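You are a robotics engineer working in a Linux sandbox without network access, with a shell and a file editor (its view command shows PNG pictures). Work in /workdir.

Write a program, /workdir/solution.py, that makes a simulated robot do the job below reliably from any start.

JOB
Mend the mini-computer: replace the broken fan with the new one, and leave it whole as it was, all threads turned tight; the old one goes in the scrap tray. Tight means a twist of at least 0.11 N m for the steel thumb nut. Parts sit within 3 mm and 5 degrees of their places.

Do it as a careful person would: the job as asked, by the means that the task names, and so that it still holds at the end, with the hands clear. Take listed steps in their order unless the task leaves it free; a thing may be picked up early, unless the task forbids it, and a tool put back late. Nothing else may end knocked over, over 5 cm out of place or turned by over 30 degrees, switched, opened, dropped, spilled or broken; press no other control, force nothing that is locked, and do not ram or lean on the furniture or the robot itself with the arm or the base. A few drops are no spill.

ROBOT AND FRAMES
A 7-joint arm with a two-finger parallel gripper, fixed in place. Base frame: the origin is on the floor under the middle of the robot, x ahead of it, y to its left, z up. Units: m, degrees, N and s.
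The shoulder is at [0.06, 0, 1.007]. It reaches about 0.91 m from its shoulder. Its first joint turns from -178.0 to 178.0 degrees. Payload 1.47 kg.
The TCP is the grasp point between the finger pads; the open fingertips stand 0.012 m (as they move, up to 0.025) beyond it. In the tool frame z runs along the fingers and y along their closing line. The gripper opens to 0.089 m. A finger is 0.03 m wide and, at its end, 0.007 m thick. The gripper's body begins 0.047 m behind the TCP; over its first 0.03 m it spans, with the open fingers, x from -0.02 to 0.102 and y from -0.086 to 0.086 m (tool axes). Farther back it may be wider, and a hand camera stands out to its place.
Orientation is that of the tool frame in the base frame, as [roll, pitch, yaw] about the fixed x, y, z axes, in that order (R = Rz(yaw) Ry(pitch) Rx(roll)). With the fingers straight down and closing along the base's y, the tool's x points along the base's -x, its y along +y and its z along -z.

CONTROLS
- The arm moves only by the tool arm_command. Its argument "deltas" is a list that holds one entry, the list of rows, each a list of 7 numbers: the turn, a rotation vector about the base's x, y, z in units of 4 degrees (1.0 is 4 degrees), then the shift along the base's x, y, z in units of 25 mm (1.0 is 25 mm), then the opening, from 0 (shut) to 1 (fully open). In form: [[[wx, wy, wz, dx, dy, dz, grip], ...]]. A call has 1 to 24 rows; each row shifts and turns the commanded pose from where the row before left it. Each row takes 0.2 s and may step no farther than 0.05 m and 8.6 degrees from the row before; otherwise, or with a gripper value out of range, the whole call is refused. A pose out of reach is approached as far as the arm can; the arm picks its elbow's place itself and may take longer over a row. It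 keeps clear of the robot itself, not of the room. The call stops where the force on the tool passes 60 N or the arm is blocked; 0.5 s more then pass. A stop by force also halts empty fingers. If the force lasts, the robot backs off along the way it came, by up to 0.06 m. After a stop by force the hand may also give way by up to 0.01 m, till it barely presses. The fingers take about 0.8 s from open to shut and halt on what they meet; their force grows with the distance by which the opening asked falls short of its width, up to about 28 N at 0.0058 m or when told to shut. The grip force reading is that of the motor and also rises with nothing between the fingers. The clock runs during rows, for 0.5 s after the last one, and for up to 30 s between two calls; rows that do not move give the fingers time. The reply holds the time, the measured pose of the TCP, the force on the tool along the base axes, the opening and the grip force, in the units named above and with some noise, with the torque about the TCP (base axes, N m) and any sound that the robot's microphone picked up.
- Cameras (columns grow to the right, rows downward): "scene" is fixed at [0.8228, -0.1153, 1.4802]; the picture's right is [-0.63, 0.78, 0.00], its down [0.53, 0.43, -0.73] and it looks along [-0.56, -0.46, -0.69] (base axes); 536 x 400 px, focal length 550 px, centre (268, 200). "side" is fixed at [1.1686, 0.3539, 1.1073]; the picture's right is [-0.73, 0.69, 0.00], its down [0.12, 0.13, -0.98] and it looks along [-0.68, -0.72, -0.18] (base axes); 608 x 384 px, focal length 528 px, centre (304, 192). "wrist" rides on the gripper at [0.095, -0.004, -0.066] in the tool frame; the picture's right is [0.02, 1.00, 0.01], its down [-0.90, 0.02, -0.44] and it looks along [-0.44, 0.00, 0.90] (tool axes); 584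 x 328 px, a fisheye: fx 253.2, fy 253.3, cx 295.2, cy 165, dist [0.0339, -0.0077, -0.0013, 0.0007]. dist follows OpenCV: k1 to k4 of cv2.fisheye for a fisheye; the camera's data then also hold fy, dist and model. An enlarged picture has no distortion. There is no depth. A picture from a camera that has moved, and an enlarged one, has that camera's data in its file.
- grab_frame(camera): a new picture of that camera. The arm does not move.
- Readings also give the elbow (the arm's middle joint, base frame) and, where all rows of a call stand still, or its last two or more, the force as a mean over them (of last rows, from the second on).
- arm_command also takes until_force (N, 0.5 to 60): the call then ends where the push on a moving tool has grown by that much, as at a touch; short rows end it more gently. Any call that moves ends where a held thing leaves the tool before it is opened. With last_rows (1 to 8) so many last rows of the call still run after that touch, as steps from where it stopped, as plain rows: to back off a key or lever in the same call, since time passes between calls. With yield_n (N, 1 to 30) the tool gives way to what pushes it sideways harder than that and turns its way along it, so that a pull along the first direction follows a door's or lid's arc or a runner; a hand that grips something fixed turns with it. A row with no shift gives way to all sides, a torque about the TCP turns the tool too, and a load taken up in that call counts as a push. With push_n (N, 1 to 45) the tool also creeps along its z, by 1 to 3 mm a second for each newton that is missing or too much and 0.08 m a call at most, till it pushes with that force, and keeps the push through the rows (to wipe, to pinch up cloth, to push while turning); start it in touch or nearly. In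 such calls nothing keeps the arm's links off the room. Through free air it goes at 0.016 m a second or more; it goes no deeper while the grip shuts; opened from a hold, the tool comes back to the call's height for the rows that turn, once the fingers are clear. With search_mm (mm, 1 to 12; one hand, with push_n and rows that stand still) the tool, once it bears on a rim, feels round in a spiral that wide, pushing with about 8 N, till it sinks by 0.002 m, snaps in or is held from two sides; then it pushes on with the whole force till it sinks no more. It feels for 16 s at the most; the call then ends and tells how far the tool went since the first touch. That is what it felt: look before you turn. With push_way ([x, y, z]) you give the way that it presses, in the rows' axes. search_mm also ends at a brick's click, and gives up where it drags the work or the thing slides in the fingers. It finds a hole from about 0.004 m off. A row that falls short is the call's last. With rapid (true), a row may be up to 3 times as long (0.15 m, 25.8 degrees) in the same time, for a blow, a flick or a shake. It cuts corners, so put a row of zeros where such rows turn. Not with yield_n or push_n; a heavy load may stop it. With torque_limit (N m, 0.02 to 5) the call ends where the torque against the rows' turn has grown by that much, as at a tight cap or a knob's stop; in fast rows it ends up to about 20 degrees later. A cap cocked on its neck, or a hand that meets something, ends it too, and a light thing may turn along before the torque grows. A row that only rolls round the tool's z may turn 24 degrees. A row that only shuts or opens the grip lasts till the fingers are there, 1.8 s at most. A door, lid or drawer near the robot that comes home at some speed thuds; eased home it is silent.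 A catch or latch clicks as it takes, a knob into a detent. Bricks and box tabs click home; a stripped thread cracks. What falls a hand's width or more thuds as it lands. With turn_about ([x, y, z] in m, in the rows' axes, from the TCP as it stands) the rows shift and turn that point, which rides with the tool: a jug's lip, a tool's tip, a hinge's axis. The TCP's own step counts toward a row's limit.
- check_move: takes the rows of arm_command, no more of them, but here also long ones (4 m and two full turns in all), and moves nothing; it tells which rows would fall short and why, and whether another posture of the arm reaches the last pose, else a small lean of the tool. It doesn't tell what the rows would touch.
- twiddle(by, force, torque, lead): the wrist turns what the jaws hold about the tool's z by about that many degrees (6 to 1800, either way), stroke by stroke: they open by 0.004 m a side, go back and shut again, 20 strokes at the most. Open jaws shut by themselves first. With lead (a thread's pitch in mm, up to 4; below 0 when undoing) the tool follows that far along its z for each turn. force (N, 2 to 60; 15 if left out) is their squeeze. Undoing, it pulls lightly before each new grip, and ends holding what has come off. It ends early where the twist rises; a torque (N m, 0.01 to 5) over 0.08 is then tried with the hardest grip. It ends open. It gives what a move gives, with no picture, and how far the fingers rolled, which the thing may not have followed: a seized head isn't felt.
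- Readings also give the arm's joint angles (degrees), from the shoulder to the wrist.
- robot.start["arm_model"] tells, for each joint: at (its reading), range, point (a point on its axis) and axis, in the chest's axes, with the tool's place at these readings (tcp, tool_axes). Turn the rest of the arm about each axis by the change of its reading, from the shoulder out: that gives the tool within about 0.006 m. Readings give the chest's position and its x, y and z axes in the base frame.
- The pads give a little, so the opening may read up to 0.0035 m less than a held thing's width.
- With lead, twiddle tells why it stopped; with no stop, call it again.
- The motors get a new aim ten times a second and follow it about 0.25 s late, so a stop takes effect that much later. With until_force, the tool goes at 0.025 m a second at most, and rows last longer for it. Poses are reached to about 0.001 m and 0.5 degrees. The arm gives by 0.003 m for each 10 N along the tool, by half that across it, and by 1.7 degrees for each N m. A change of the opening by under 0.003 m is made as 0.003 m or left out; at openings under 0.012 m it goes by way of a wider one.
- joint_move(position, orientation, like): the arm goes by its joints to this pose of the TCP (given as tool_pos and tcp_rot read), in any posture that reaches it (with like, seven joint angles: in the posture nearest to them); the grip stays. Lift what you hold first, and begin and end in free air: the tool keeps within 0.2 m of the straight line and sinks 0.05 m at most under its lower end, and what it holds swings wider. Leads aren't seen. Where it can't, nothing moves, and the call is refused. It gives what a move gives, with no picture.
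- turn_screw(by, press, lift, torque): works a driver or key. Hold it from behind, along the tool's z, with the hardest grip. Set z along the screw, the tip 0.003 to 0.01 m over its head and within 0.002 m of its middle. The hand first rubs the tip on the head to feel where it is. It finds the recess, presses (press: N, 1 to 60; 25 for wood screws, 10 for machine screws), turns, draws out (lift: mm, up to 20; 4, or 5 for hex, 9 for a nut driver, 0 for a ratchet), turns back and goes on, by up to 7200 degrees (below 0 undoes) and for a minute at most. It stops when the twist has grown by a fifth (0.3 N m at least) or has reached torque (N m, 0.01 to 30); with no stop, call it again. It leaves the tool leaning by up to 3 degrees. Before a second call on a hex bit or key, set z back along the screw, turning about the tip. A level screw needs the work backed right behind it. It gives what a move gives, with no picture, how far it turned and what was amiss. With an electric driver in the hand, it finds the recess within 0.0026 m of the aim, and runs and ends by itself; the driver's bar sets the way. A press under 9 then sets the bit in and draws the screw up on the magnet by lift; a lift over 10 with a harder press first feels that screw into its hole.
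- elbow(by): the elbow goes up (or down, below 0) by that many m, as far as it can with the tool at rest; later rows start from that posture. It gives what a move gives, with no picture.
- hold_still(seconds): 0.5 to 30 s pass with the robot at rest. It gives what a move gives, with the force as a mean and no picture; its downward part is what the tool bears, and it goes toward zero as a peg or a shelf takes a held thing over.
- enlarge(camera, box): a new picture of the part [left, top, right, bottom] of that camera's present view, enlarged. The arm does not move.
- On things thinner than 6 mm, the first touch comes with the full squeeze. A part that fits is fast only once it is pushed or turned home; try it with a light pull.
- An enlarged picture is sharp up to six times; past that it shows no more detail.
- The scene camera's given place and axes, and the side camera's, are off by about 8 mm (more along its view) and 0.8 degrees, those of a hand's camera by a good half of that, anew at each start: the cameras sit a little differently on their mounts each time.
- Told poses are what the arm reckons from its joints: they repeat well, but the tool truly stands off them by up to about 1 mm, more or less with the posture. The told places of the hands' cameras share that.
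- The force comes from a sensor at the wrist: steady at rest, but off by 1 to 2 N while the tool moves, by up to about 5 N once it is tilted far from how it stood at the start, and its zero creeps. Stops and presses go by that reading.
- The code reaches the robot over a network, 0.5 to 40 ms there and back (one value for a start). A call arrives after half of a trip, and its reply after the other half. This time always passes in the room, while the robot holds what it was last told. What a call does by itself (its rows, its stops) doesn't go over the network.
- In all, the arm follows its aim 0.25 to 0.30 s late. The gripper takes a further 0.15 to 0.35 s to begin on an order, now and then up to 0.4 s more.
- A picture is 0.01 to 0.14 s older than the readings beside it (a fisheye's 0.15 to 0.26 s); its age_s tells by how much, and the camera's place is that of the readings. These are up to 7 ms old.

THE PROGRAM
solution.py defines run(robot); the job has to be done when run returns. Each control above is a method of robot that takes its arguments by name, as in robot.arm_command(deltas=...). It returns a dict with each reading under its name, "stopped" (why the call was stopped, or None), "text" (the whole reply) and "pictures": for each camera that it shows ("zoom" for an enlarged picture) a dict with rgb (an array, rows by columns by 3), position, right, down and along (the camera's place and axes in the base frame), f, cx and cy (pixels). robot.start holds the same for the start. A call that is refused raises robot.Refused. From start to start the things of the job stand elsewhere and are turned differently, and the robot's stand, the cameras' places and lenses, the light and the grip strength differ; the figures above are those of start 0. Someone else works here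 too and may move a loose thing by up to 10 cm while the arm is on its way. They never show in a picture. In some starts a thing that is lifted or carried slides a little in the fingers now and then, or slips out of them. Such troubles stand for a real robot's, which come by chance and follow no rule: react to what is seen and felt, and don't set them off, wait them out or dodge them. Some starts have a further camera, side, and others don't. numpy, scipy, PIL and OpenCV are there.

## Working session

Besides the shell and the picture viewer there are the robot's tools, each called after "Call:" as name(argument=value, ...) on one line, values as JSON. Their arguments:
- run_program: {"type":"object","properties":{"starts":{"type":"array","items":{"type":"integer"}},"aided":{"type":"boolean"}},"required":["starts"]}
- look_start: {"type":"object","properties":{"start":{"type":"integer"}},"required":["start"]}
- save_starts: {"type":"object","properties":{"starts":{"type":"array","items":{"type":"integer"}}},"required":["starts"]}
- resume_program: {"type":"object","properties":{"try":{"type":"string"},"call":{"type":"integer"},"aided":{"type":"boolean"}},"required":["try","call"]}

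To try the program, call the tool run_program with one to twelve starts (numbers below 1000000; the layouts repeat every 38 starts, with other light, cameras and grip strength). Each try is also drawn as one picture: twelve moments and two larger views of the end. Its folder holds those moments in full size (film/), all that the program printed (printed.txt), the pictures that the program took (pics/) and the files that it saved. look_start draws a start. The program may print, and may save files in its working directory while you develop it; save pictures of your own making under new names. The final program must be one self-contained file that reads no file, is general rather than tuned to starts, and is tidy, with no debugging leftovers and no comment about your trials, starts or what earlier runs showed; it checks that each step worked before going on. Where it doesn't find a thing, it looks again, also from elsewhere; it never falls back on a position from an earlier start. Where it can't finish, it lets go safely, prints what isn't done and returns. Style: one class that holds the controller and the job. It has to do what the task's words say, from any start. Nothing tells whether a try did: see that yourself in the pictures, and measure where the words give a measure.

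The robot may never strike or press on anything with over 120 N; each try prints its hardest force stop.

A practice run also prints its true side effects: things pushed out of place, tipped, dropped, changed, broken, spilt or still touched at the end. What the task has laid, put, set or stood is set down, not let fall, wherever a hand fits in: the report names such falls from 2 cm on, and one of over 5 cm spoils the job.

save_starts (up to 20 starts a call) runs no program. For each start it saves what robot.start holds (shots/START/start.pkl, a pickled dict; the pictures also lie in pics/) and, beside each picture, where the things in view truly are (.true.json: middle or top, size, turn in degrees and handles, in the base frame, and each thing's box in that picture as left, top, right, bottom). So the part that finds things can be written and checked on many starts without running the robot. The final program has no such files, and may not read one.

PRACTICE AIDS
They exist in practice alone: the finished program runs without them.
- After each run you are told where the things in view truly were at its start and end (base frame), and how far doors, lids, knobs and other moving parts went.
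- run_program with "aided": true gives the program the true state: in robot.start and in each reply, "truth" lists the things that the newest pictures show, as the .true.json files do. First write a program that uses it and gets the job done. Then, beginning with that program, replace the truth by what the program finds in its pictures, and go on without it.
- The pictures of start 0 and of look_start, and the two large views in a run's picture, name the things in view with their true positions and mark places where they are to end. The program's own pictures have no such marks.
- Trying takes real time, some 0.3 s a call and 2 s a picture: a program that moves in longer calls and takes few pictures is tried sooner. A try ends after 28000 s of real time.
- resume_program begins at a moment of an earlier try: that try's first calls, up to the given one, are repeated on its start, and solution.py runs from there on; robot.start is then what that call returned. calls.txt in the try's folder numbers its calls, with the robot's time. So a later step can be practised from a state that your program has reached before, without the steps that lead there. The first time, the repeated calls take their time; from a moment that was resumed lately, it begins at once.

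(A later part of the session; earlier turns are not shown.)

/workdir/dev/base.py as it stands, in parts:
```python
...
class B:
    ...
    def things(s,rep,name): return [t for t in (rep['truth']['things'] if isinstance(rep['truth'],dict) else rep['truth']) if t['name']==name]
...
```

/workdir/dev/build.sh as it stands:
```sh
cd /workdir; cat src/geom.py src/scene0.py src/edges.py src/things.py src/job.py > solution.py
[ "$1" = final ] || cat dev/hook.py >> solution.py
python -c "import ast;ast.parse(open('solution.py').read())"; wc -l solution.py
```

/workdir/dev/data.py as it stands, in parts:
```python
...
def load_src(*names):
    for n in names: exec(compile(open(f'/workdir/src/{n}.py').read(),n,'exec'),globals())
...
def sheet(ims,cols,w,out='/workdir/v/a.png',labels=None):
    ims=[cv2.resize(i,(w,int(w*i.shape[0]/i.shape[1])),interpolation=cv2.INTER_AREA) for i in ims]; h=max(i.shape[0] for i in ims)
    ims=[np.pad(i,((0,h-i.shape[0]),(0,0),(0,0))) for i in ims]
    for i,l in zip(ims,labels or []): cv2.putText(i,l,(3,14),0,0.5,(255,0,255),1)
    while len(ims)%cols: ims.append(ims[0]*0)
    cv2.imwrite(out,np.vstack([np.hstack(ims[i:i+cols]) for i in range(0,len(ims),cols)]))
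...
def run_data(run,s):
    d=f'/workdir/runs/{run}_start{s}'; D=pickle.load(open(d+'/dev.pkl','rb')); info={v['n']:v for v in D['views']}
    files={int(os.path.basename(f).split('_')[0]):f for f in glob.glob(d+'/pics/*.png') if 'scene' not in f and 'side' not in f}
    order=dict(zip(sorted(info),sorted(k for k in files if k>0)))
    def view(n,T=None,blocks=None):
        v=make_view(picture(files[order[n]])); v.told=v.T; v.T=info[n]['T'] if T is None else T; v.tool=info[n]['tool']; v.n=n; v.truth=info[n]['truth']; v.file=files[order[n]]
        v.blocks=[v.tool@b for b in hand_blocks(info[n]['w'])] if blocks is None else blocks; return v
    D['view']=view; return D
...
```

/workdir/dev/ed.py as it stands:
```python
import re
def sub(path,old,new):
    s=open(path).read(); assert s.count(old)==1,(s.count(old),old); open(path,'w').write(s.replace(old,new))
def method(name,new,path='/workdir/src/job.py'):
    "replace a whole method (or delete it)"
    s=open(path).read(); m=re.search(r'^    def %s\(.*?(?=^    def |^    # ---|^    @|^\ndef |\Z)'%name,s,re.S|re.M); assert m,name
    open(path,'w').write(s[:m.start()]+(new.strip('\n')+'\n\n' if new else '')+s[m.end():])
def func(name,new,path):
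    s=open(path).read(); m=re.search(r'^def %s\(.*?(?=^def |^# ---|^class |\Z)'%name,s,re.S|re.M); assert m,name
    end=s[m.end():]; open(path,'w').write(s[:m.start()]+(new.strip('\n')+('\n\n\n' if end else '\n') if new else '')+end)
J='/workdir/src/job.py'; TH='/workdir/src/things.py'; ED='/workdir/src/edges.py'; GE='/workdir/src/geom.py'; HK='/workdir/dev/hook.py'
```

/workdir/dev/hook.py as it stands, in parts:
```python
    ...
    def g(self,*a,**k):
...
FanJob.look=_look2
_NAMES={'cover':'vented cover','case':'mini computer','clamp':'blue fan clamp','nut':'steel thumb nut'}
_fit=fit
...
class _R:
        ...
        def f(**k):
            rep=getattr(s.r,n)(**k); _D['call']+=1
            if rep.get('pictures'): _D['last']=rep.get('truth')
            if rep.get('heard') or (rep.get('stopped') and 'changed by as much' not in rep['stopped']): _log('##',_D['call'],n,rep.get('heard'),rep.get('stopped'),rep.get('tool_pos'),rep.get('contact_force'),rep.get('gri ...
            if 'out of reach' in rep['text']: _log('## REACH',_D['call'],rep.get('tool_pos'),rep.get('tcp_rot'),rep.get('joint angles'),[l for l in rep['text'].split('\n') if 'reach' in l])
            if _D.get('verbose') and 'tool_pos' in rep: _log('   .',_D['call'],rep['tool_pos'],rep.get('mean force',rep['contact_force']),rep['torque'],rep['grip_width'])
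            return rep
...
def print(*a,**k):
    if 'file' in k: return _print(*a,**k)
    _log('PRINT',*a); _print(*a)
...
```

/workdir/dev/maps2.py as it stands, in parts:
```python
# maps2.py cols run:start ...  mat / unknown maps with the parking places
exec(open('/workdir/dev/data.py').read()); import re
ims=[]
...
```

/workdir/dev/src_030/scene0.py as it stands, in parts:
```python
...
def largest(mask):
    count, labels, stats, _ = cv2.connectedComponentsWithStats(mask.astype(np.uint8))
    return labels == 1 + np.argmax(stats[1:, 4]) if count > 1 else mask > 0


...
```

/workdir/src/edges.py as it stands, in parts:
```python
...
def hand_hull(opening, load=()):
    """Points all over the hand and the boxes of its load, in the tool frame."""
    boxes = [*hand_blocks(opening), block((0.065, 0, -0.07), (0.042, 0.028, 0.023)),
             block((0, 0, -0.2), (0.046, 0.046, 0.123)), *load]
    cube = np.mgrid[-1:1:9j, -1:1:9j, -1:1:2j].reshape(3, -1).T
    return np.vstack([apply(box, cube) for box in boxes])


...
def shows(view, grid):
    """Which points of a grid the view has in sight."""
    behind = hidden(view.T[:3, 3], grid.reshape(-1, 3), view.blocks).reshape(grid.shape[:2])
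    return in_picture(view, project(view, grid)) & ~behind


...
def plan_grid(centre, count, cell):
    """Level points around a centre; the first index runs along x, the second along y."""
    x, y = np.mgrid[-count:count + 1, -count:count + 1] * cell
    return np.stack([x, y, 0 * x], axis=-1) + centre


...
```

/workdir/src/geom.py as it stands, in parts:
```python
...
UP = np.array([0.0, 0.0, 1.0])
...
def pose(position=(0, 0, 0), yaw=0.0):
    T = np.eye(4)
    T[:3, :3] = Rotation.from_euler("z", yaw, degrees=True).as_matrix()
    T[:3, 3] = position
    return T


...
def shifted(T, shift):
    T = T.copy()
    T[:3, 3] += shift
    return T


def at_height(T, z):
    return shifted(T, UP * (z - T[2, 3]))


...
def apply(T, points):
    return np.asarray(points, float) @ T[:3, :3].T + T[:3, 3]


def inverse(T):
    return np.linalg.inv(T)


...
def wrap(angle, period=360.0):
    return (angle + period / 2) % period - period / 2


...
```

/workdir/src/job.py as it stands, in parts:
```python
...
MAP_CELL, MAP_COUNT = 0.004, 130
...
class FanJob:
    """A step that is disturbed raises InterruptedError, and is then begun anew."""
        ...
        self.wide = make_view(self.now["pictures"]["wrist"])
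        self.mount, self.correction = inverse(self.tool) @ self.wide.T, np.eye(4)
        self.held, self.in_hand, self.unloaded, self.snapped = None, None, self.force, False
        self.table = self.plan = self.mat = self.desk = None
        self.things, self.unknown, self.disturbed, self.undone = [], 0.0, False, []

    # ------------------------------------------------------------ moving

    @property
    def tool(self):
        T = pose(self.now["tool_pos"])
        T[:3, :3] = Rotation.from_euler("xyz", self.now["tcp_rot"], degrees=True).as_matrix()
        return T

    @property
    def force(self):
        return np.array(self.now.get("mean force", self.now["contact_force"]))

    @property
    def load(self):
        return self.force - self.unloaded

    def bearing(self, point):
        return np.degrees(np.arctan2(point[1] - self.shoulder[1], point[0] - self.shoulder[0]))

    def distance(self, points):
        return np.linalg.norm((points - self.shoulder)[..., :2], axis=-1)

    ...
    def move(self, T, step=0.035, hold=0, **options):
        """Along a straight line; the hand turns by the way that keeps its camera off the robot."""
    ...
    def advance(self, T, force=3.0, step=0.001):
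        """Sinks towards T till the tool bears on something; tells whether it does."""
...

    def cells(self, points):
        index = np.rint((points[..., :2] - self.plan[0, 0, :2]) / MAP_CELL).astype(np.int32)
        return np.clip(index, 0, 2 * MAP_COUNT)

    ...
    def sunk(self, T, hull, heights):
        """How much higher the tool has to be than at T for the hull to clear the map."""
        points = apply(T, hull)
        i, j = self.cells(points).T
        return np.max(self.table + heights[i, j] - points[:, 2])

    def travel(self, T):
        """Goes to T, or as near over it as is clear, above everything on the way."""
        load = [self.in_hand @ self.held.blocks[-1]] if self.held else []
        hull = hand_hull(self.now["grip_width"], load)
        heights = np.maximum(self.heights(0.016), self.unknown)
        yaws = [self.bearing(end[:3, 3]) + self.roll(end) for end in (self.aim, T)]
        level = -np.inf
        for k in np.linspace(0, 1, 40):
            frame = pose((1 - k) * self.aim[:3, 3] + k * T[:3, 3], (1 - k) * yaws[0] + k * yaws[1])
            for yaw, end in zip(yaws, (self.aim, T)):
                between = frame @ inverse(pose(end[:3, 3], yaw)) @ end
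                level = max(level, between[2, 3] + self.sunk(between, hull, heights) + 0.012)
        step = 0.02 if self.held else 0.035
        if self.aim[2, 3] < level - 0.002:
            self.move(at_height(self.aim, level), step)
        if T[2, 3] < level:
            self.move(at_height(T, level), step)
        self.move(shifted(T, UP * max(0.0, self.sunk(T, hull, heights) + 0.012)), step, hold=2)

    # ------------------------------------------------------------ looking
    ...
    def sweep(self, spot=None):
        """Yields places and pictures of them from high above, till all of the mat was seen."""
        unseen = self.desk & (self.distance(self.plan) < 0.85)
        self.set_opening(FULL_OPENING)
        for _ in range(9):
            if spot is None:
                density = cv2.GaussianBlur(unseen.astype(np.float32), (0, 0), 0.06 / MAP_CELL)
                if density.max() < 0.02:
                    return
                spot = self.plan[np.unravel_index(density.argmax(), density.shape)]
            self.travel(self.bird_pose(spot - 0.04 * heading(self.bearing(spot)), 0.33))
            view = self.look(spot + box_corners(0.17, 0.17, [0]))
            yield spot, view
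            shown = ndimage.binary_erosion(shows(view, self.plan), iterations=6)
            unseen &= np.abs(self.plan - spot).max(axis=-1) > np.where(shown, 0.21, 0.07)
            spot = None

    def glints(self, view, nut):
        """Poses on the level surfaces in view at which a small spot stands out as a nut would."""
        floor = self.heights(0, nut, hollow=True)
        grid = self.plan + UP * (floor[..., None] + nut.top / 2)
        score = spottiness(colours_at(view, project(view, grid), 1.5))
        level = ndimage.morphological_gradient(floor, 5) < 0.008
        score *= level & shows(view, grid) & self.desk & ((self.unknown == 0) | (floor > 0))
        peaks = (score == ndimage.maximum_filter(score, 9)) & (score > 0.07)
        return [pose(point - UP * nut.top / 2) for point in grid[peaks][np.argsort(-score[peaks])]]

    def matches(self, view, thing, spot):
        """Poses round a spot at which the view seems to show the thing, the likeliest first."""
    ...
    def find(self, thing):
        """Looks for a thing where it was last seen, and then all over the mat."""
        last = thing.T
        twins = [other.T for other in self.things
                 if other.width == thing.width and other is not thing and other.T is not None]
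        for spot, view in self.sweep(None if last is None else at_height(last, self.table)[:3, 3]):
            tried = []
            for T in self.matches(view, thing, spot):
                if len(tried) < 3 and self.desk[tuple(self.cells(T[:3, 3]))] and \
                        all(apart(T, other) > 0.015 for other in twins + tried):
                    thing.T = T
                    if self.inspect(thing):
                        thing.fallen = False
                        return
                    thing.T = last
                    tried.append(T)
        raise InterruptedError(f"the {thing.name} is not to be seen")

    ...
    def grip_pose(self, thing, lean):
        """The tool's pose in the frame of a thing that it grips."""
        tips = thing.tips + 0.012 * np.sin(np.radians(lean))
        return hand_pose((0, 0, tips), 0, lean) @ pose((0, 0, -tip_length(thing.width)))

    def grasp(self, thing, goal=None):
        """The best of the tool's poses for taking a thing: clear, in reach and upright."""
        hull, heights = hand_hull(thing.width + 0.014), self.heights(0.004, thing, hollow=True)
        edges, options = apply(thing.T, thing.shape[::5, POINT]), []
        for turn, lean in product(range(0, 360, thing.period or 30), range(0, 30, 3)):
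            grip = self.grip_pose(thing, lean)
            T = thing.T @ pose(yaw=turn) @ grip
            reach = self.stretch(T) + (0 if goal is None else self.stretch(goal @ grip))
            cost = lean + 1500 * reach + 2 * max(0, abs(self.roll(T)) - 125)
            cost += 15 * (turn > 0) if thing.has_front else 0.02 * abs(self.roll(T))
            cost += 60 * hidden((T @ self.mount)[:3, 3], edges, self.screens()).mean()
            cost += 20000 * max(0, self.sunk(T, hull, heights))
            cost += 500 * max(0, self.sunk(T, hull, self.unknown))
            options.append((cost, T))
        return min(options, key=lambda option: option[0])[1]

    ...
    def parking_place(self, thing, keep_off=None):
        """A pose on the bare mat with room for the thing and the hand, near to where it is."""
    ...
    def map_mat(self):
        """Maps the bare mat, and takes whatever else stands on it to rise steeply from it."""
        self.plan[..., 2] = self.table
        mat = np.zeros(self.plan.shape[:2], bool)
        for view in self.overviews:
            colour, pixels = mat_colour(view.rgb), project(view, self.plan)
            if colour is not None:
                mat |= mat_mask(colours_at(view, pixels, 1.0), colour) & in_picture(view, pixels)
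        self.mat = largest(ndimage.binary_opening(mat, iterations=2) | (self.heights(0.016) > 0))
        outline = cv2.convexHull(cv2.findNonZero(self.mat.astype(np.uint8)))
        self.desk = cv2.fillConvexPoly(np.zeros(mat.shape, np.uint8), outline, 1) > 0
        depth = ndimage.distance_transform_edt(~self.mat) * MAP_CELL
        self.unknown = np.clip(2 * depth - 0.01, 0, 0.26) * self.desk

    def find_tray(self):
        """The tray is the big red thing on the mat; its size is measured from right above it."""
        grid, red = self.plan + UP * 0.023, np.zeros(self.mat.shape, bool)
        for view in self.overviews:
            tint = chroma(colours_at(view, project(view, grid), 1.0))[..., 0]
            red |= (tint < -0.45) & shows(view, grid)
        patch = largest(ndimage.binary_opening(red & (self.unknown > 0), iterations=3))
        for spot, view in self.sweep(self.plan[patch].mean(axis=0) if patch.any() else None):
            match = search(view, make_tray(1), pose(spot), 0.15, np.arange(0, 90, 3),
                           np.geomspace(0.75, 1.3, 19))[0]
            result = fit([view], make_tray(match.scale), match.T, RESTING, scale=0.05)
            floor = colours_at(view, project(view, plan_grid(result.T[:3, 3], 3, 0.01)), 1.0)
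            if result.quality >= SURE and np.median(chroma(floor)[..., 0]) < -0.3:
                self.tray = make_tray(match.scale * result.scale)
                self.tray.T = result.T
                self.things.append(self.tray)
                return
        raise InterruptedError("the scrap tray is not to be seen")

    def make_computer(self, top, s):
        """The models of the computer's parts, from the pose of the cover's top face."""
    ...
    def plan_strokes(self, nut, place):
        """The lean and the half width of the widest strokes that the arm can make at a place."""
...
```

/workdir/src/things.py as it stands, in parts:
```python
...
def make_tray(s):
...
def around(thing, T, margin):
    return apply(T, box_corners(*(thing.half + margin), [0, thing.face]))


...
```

View /workdir/v/a.png

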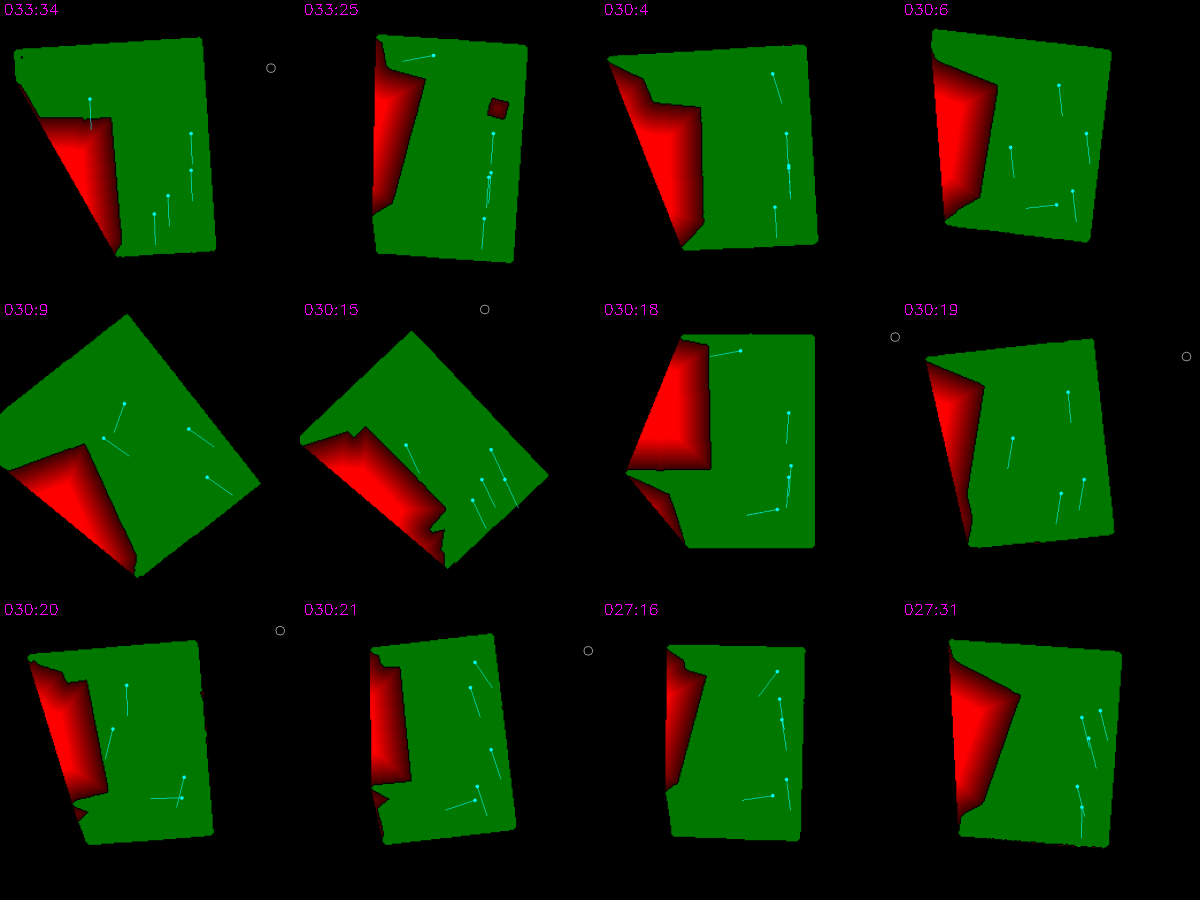

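```bash
cd /workdir && cat > dev/latest.py <<'EOF'
def latest():
    out={}
    for d in sorted(glob.glob('/workdir/runs/0*/dev.pkl')):
        run,s=d.split('/')[3].split('_start')
        if int(run)>=19 and s.isdigit() and os.path.getsize(d)>200000: out[int(s)%38]=(run,int(s))
    return [out[k] for k in sorted(out)]
def first_truth(D):
    tr={}
    for v in D['views']:
        for t in v['truth'] or []:
            if 'centre' in t: tr.setdefault(t['name'],t)
    return tr
EOF
python - <<'EOF'
exec(open('/workdir/dev/data.py').read()); exec(open('/workdir/dev/latest.py').read())
import collections
C=collections.defaultdict(list)
for run,s in latest():
    tr=first_truth(run_data(run,s))
    c=tr.get('mini computer')
    for n,t in tr.items(): C[n].append((round(np.linalg.norm(np.subtract(t['centre'],c['centre'])[:2]),2),round(t['size'][2],2),round(wrap(t['yaw']-c['yaw'],180))))
    if 'leaflet' in tr:
        L=tr['leaflet']; T=pose(L['centre'],L['yaw']); p=apply(inverse(T),c['centre'])
        print(s,'x%.2f gap%.2f'%(p[0],abs(p[1])-L['size'][1]/2),L['size'] if L['size']!=[0.395,0.181,0.249] else '',end='; ')
print()
for n,v in C.items(): print(n,len(v),'dist',min(x[0] for x in v),'h',max(x[1] for x in v),'yaw',min(x[2] for x in v),max(x[2] for x in v))
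S=(4,9,15,18,20,25,2,7,11,36,35,0)
sheet([cv2.imread(glob.glob(f'shots/{s}/pics/*scene.png')[0]) for s in S],4,320,labels=list(map(str,S)))
EOF
```

```text
2 x0.04 gap0.15 [0.403, 0.185, 0.255]; 3 x0.03 gap0.20 [0.393, 0.18, 0.248]; 4 x0.05 gap0.16 [0.402, 0.184, 0.254]; 5 x0.02 gap0.14 [0.392, 0.18, 0.248]; 6 x0.01 gap0.21 [0.391, 0.179, 0.247]; 8 x-0.18 gap0.18 [0.444, 0.204, 0.28]; 9 x0.10 gap0.19 [0.436, 0.2, 0.275]; 10 x-0.07 gap0.21 [0.45, 0.206, 0.284]; 11 x-0.01 gap0.23 [0.391, 0.179, 0.247]; 12 x0.10 gap0.18 [0.453, 0.208, 0.286]; 13 x-0.02 gap0.23 [0.408, 0.187, 0.258]; 14 x-0.02 gap0.20 [0.397, 0.182, 0.251]; 15 x-0.06 gap0.15 [0.402, 0.184, 0.254]; 16 x-0.01 gap0.21 [0.39, 0.179, 0.247]; 17 x-0.09 gap0.18 [0.438, 0.201, 0.277]; 18 x-0.15 gap0.13 [0.431, 0.197, 0.272]; 19 x0.02 gap0.26 [0.396, 0.182, 0.25]; 20 x-0.08 gap0.17 [0.396, 0.182, 0.25]; 21 x-0.11 gap0.14 [0.397, 0.182, 0.251]; 22 x-0.06 gap0.21 [0.388, 0.178, 0.245]; 23 x-0.00 gap0.12 [0.391, 0.179, 0.247]; 24 x-0.16 gap0.20 [0.393, 0.18, 0.249]; 25 x0.00 gap0.14 [0.44, 0.202, 0.278]; 26 x-0.10 gap0.20 [0.402, 0.184, 0.254]; 27 x-0.03 gap0.19 [0.408, 0.187, 0.258]; 28 x-0.11 gap0.26 [0.395, 0.181, 0.25]; 29 x-0.06 gap0.24 [0.451, 0.207, 0.285]; 30 x0.12 gap0.13 [0.431, 0.198, 0.272]; 31 x0.05 gap0.16 ; 32 x0.07 gap0.13 [0.434, 0.199, 0.274]; 33 x-0.05 gap0.22 [0.408, 0.187, 0.257]; 34 x0.09 gap0.12 [0.431, 0.197, 0.272]; 37 x-0.05 gap0.20 [0.396, 0.182, 0.25]; 
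new fan 33 dist 0.11 h 0.02 yaw -88 81
vented cover 33 dist 0.0 h 0.03 yaw 0 0
steel thumb nut 33 dist 0.08 h 0.02 yaw -77 79
mini computer 33 dist 0.0 h 0.07 yaw 0 0
scrap tray 33 dist 0.18 h 0.03 yaw -84 84
leaflet 33 dist 0.21 h 0.29 yaw -33 25
black plug 31 dist 0.47 h 0.05 yaw -90 87
white plug 33 dist 0.41 h 0.05 yaw -90 89
adapter pack 32 dist 0.48 h 0.02 yaw -66 84
blue fan clamp 33 dist 0.02 h 0.02 yaw 0 1
broken fan 33 dist 0.02 h 0.02 yaw 0 1
drive pack 5 dist 0.6 h 0.02 yaw -64 13
paste pack 3 dist 0.6 h 0.02 yaw -27 24
memory pack 5 dist 0.61 h 0.02 yaw -37 74
```

View /workdir/v/a.png

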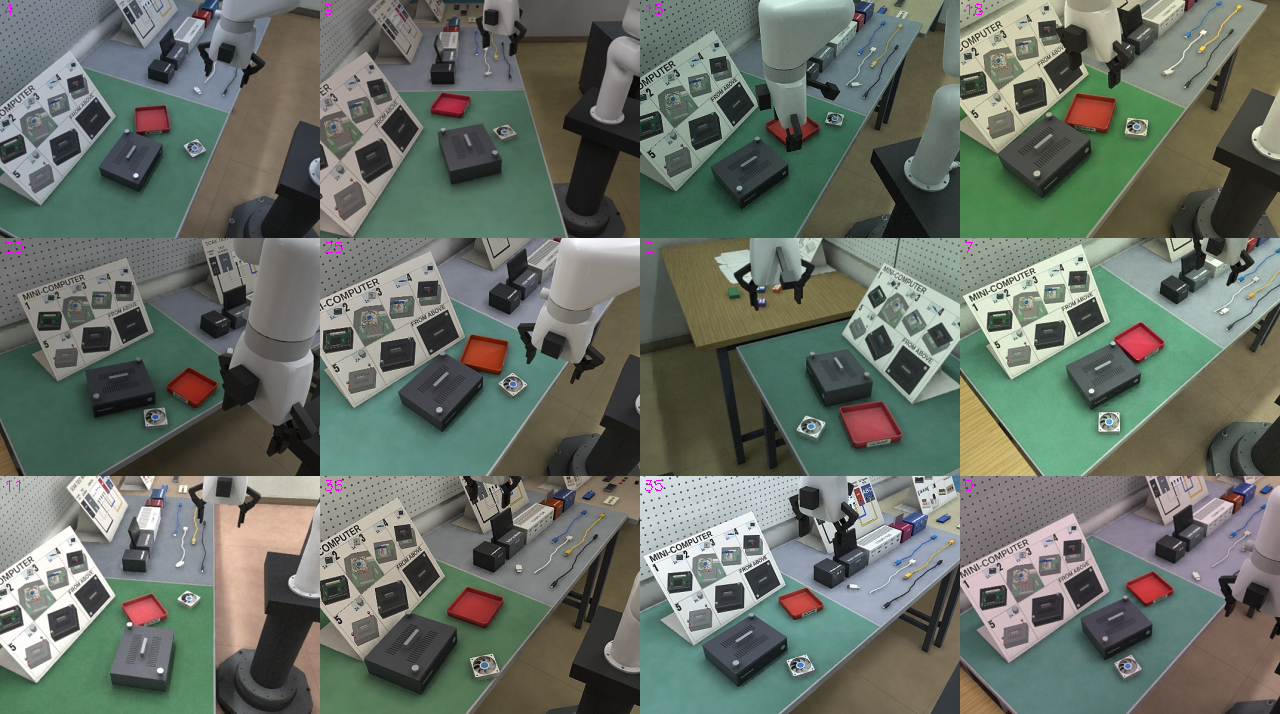

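```bash
cd /workdir && cat > /tmp/e.py <<'EOF'
exec(open('/workdir/dev/ed.py').read())
sub(J,'''        """Maps the bare mat, and takes whatever else stands on it to rise steeply from it."""''','''        """Maps where the mat is bare or bears known things, and how far the desk goes."""''')
sub(J,'''        depth = ndimage.distance_transform_edt(~self.mat) * MAP_CELL
        self.unknown = np.clip(2 * depth - 0.01, 0, 0.26) * self.desk
''','''        self.map_unknown()

    def map_unknown(self):
        """All else is taken to rise from the mat, and the leaflet to be a ramp with sheer sides."""
        depth = ndimage.distance_transform_edt(~self.mat) * MAP_CELL
        heights = np.where(self.desk, 2 * depth - 0.01, depth)
        offsets = self.plan - self.case.T[:3, 3]
        leaflet = offsets[largest(self.desk & (depth > 0.04))]
        if len(leaflet):
            gaps = np.linalg.norm(leaflet, axis=1)
            back = leaflet[gaps < gaps.min() + 0.008].mean(axis=0)
            behind = offsets @ back / np.linalg.norm(back) - gaps.min() + 0.04
            clear = ndimage.binary_erosion(ndimage.binary_fill_holes(self.mat), iterations=4)
            heights = np.maximum(heights, 2 * behind * ~clear)
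        self.unknown = np.clip(heights, 0, 0.3)
''')
sub(J,"red & (self.unknown > 0), iterations=3","red & self.desk & ~self.mat, iterations=3")
sub(J,"score *= level & shows(view, grid) & self.desk & ((self.unknown == 0) | (floor > 0))",
      "score *= level & shows(view, grid) & ndimage.binary_fill_holes(self.mat)")
sub(J,'''            tried = []
            for T in self.matches(view, thing, spot):
                if len(tried) < 3 and self.desk[tuple(self.cells(T[:3, 3]))] and \\
''','''            tried = []
            for T in self.matches(view, thing, spot):
                if len(tried) < 3 and self.workspace[tuple(self.cells(T[:3, 3]))] and \\
''')
sub(J,"unseen = self.desk & (self.distance(self.plan) < 0.85)","unseen = self.workspace")
sub(J,'''    def cells(self, points):''','''    @property
    def workspace(self):
        far = self.distance(self.plan)
        return self.desk & (far > 0.27) & (far < 0.85)

    def cells(self, points):''')
EOF
python /tmp/e.py; cat > dev/park2.py <<'EOF'
exec(open('/workdir/dev/data.py').read()); exec(open('/workdir/dev/latest.py').read()); load_src('job')
def mock(run,s):
    D=run_data(run,s); tr=first_truth(D)
    j=FanJob(SimpleNamespace(start=pickle.load(open(f'/workdir/shots/{s%38}/start.pkl','rb'))))
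    j.plan=plan_grid(D['plan0']+[0.52,0.52,0],130,0.004); j.table=D['plan0'][2]; mm=D['fits'][-1]['mm']
    c=[f for f in D['fits'] if len(f['views'])==5][-1]['T']; j.make_computer(at_height(c,j.table+58*mm[2]),mm[0]*1000)
    P=lambda n:pose((*tr[n]['centre'][:2],j.table),tr[n]['yaw'])
    j.tray=make_tray(tr['scrap tray']['size'][0]/0.124); j.tray.T=P('scrap tray'); j.things.append(j.tray); j.new_fan.T=P('new fan')
    j.overviews=[v for v in (D['view'](i['n']) for i in D['views'][:14]) if v.dist is not None]; j.map_mat()
    L=tr['leaflet']; T=P('leaflet'); q=apply(inverse(T),j.plan); sg=-np.sign(apply(inverse(T),c[:3,3])[1])
    j.true=((np.abs(q[...,0])<L['size'][0]/2)&(np.abs(q[...,1])<L['size'][1]/2))*(sg*q[...,1]/L['size'][1]+0.5)*L['size'][2]
    return j
if __name__=='__main__':
  ims=[];labs=[]
  for run,s in latest():
    j=mock(run,s); im=np.zeros((*j.mat.shape,3),np.uint8); im[j.mat]=(0,120,0); im[...,2]=np.clip(j.unknown*850,0,255); im[...,0]=(j.true>0)*120
    im=cv2.resize(im,None,fx=2,fy=2,interpolation=0); px=lambda p:tuple(np.rint((np.array(p[:2])-j.plan[0,0,:2])/0.002).astype(int)[::-1].tolist()); out=[]
    # clearance of the strokes round the nuts, from the true leaflet
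    gap=[]
    for nut in j.nuts:
        lean,swing=j.plan_strokes(nut,nut.T[:3,3]); p=nut.T[:3,3]
        gap.append(min(-j.sunk(pose(p,j.bearing(p)+a)@j.grip_pose(nut,lean),hand_hull(0.03),j.true-(j.true==0)) for a in np.linspace(-swing,swing,30)))
    for th in (*j.nuts,j.cover,j.clamp):
        if th is j.clamp: th.T=j.case.T@th.home
        try: g=j.parking_place(th,j.parking_place(j.cover)@j.cover.blocks[-1] if th.drums else None)
        except InterruptedError as e: out.append(str(e)); continue
        th.T=g; cv2.line(im,px(g[:3,3]),px(apply(g,(0.107,0,0))),(255,255,0),2)
    for th in j.things:
        if th.T is not None: cv2.polylines(im,[np.array([px(p) for p in around(th,th.T,0)[:4]])],1,(255,255,255),2)
    print(s,'under %.0f'%((j.true-j.unknown).max()*1000),'stroke gap %.0f'%(min(gap)*1000),*out,end='; ',flush=True); ims.append(im[30:-30,30:-30]); labs.append(str(s))
  sheet(ims,7,190,labels=labs)
EOF
python dev/park2.py
```

```text
2 under 3 stroke gap 125; 3 under 2 stroke gap 1060; 4 under 6 stroke gap 128; 5 under 2 stroke gap 115; 6 under 5 stroke gap 1058; 8 under 7 stroke gap 1070; 9 under 5 stroke gap 126; 10 under 3 stroke gap 1066; 11 under -0 stroke gap 1063; 12 under 6 stroke gap 138; 13 under 1 stroke gap 1069; 14 under 1 stroke gap 1064; 15 under 1 stroke gap 1060; 16 under -0 stroke gap 1060; 17 under 4 stroke gap 1065; 18 under 4 stroke gap 98; 19 under 5 stroke gap 1064; 20 under 7 stroke gap 1062; 21 under 3 stroke gap 83; 22 under 7 stroke gap 1066; 23 under 5 stroke gap 45; 24 under 10 stroke gap 1067; 25 under 3 stroke gap 80; 26 under 5 stroke gap 1061; 27 under -0 stroke gap 1068; 28 under -0 stroke gap 1064; 29 under 13 stroke gap 1073; 30 under -0 stroke gap 75; 31 under -0 stroke gap 167; 32 under 5 stroke gap 117; 33 under 6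 stroke gap 1063; 34 under 0 stroke gap 72; 37 under 1 stroke gap 1064; 
```

View /workdir/v/a.png

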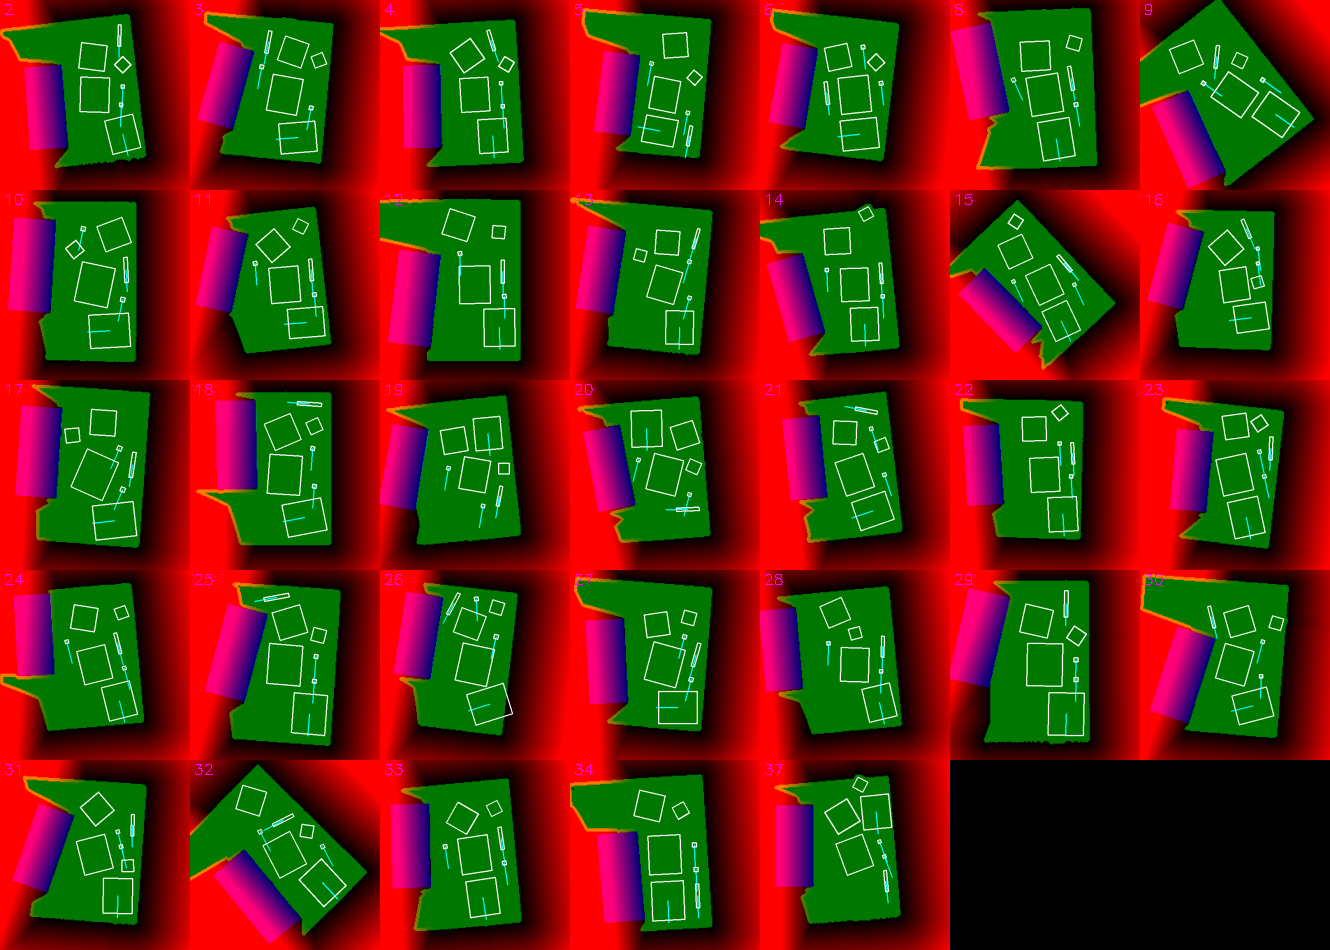

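```bash
cd /workdir && cat > /tmp/e.py <<'EOF'
exec(open('/workdir/dev/ed.py').read())
sub(J,'''        self.move(shifted(T, UP * max(0.0, self.sunk(T, hull, heights) + 0.012)), step, hold=2)
''','''        clear = T[2, 3] + self.sunk(T, hull, heights) + 0.012
        self.move(at_height(T, max(T[2, 3], min(level, clear + 0.025))), step, hold=2)
        if self.aim[2, 3] > max(T[2, 3], clear) + 0.001:
            self.advance(at_height(T, max(T[2, 3], clear)), force=6, step=0.005)
''')
sub(J,"cost += 500 * max(0, self.sunk(T, hull, self.unknown))","cost += 3000 * max(0, self.sunk(T, hull, self.unknown))")
EOF
python /tmp/e.py; sh dev/build.sh; python dev/lint.py
```

```text
1752 solution.py
no such attr set()
long lines [208, 558, 1085, 1177, 1191, 1231, 1516]
```

Call:
run_program(starts=[34,35], aided=true)

```text
start 34: the program ran to its end; ended at 1300 s after 877 calls; force stops 0; side effects: none; picture: runs/034_start34/film.png
truly, at the start (base frame, m): new fan middle [0.129, -0.344, 0.749], turned -151.0 degrees; vented cover middle [0.345, -0.422, 0.807], turned -178.0 degrees; steel thumb nut middle [0.42, -0.358, 0.807], turned -178.0 degrees; steel thumb nut middle [0.27, -0.487, 0.807], turned -178.0 degrees; scrap top [0.107, -0.496, 0.746], turned 167.0 degrees; mini computer middle [0.345, -0.422, 0.772], turned -178.0 degrees; scrap tray middle [0.107, -0.496, 0.754], turned 167.0 degrees
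truly, at the end (base frame, m): new fan middle [0.367, -0.419, 0.77], turned -87.0 degrees; vented cover middle [0.344, -0.42, 0.807], turned -177.0 degrees; steel thumb nut middle [0.418, -0.355, 0.807], turned -155.0 degrees; steel thumb nut middle [0.27, -0.486, 0.807], turned -125.0 degrees; broken fan middle [0.107, -0.494, 0.753], turned 77.0 degrees; scrap top [0.107, -0.496, 0.746], turned 167.0 degrees; mini computer middle [0.344, -0.42, 0.772], turned -177.0 degrees; scrap tray middle [0.107, -0.496, 0.754], turned 167.0 degrees; leaflet middle [0.453, -0.636, 0.878], turned -175.0 degrees; white plug middle [-0.085, -0.376, 0.748], turned -97.0 degrees
Done.
t 1300.3 calls 877

start 35: the program ran to its end; ended at 1249 s after 861 calls; force stops 0; side effects: none; picture: runs/034_start35/film.png
truly, at the start (base frame, m): new fan middle [0.205, -0.449, 0.705], turned 151.0 degrees; vented cover middle [0.257, -0.595, 0.759], turned 175.0 degrees; steel thumb nut middle [0.332, -0.545, 0.76], turned 36.0 degrees; steel thumb nut middle [0.182, -0.646, 0.759], turned 175.0 degrees; scrap top [-0.001, -0.614, 0.702], turned 158.0 degrees; scrap tray middle [-0.001, -0.614, 0.71], turned 158.0 degrees; mini computer middle [0.257, -0.595, 0.727], turned 175.0 degrees; black plug middle [-0.169, -0.392, 0.704], turned -96.0 degrees; leaflet middle [0.133, -0.82, 0.821], turned 179.0 degrees; white plug middle [-0.19, -0.53, 0.704], turned -153.0 degrees
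truly, at the end (base frame, m): new fan middle [0.277, -0.596, 0.725], turned -94.0 degrees; vented cover middle [0.255, -0.595, 0.759], turned 176.0 degrees; steel thumb nut middle [0.331, -0.544, 0.759], turned -8.0 degrees; steel thumb nut middle [0.181, -0.646, 0.759], turned -43.0 degrees; broken fan middle [-0.001, -0.614, 0.709], turned 69.0 degrees; scrap top [-0.001, -0.614, 0.702], turned 158.0 degrees; mini computer middle [0.256, -0.595, 0.727], turned 176.0 degrees; leaflet middle [0.133, -0.82, 0.821], turned 179.0 degrees; scrap tray middle [-0.001, -0.614, 0.71], turned 158.0 degrees; white plug middle [-0.19, -0.53, 0.704], turned -153.0 degrees
Done.
t 1249.0 calls 861
```

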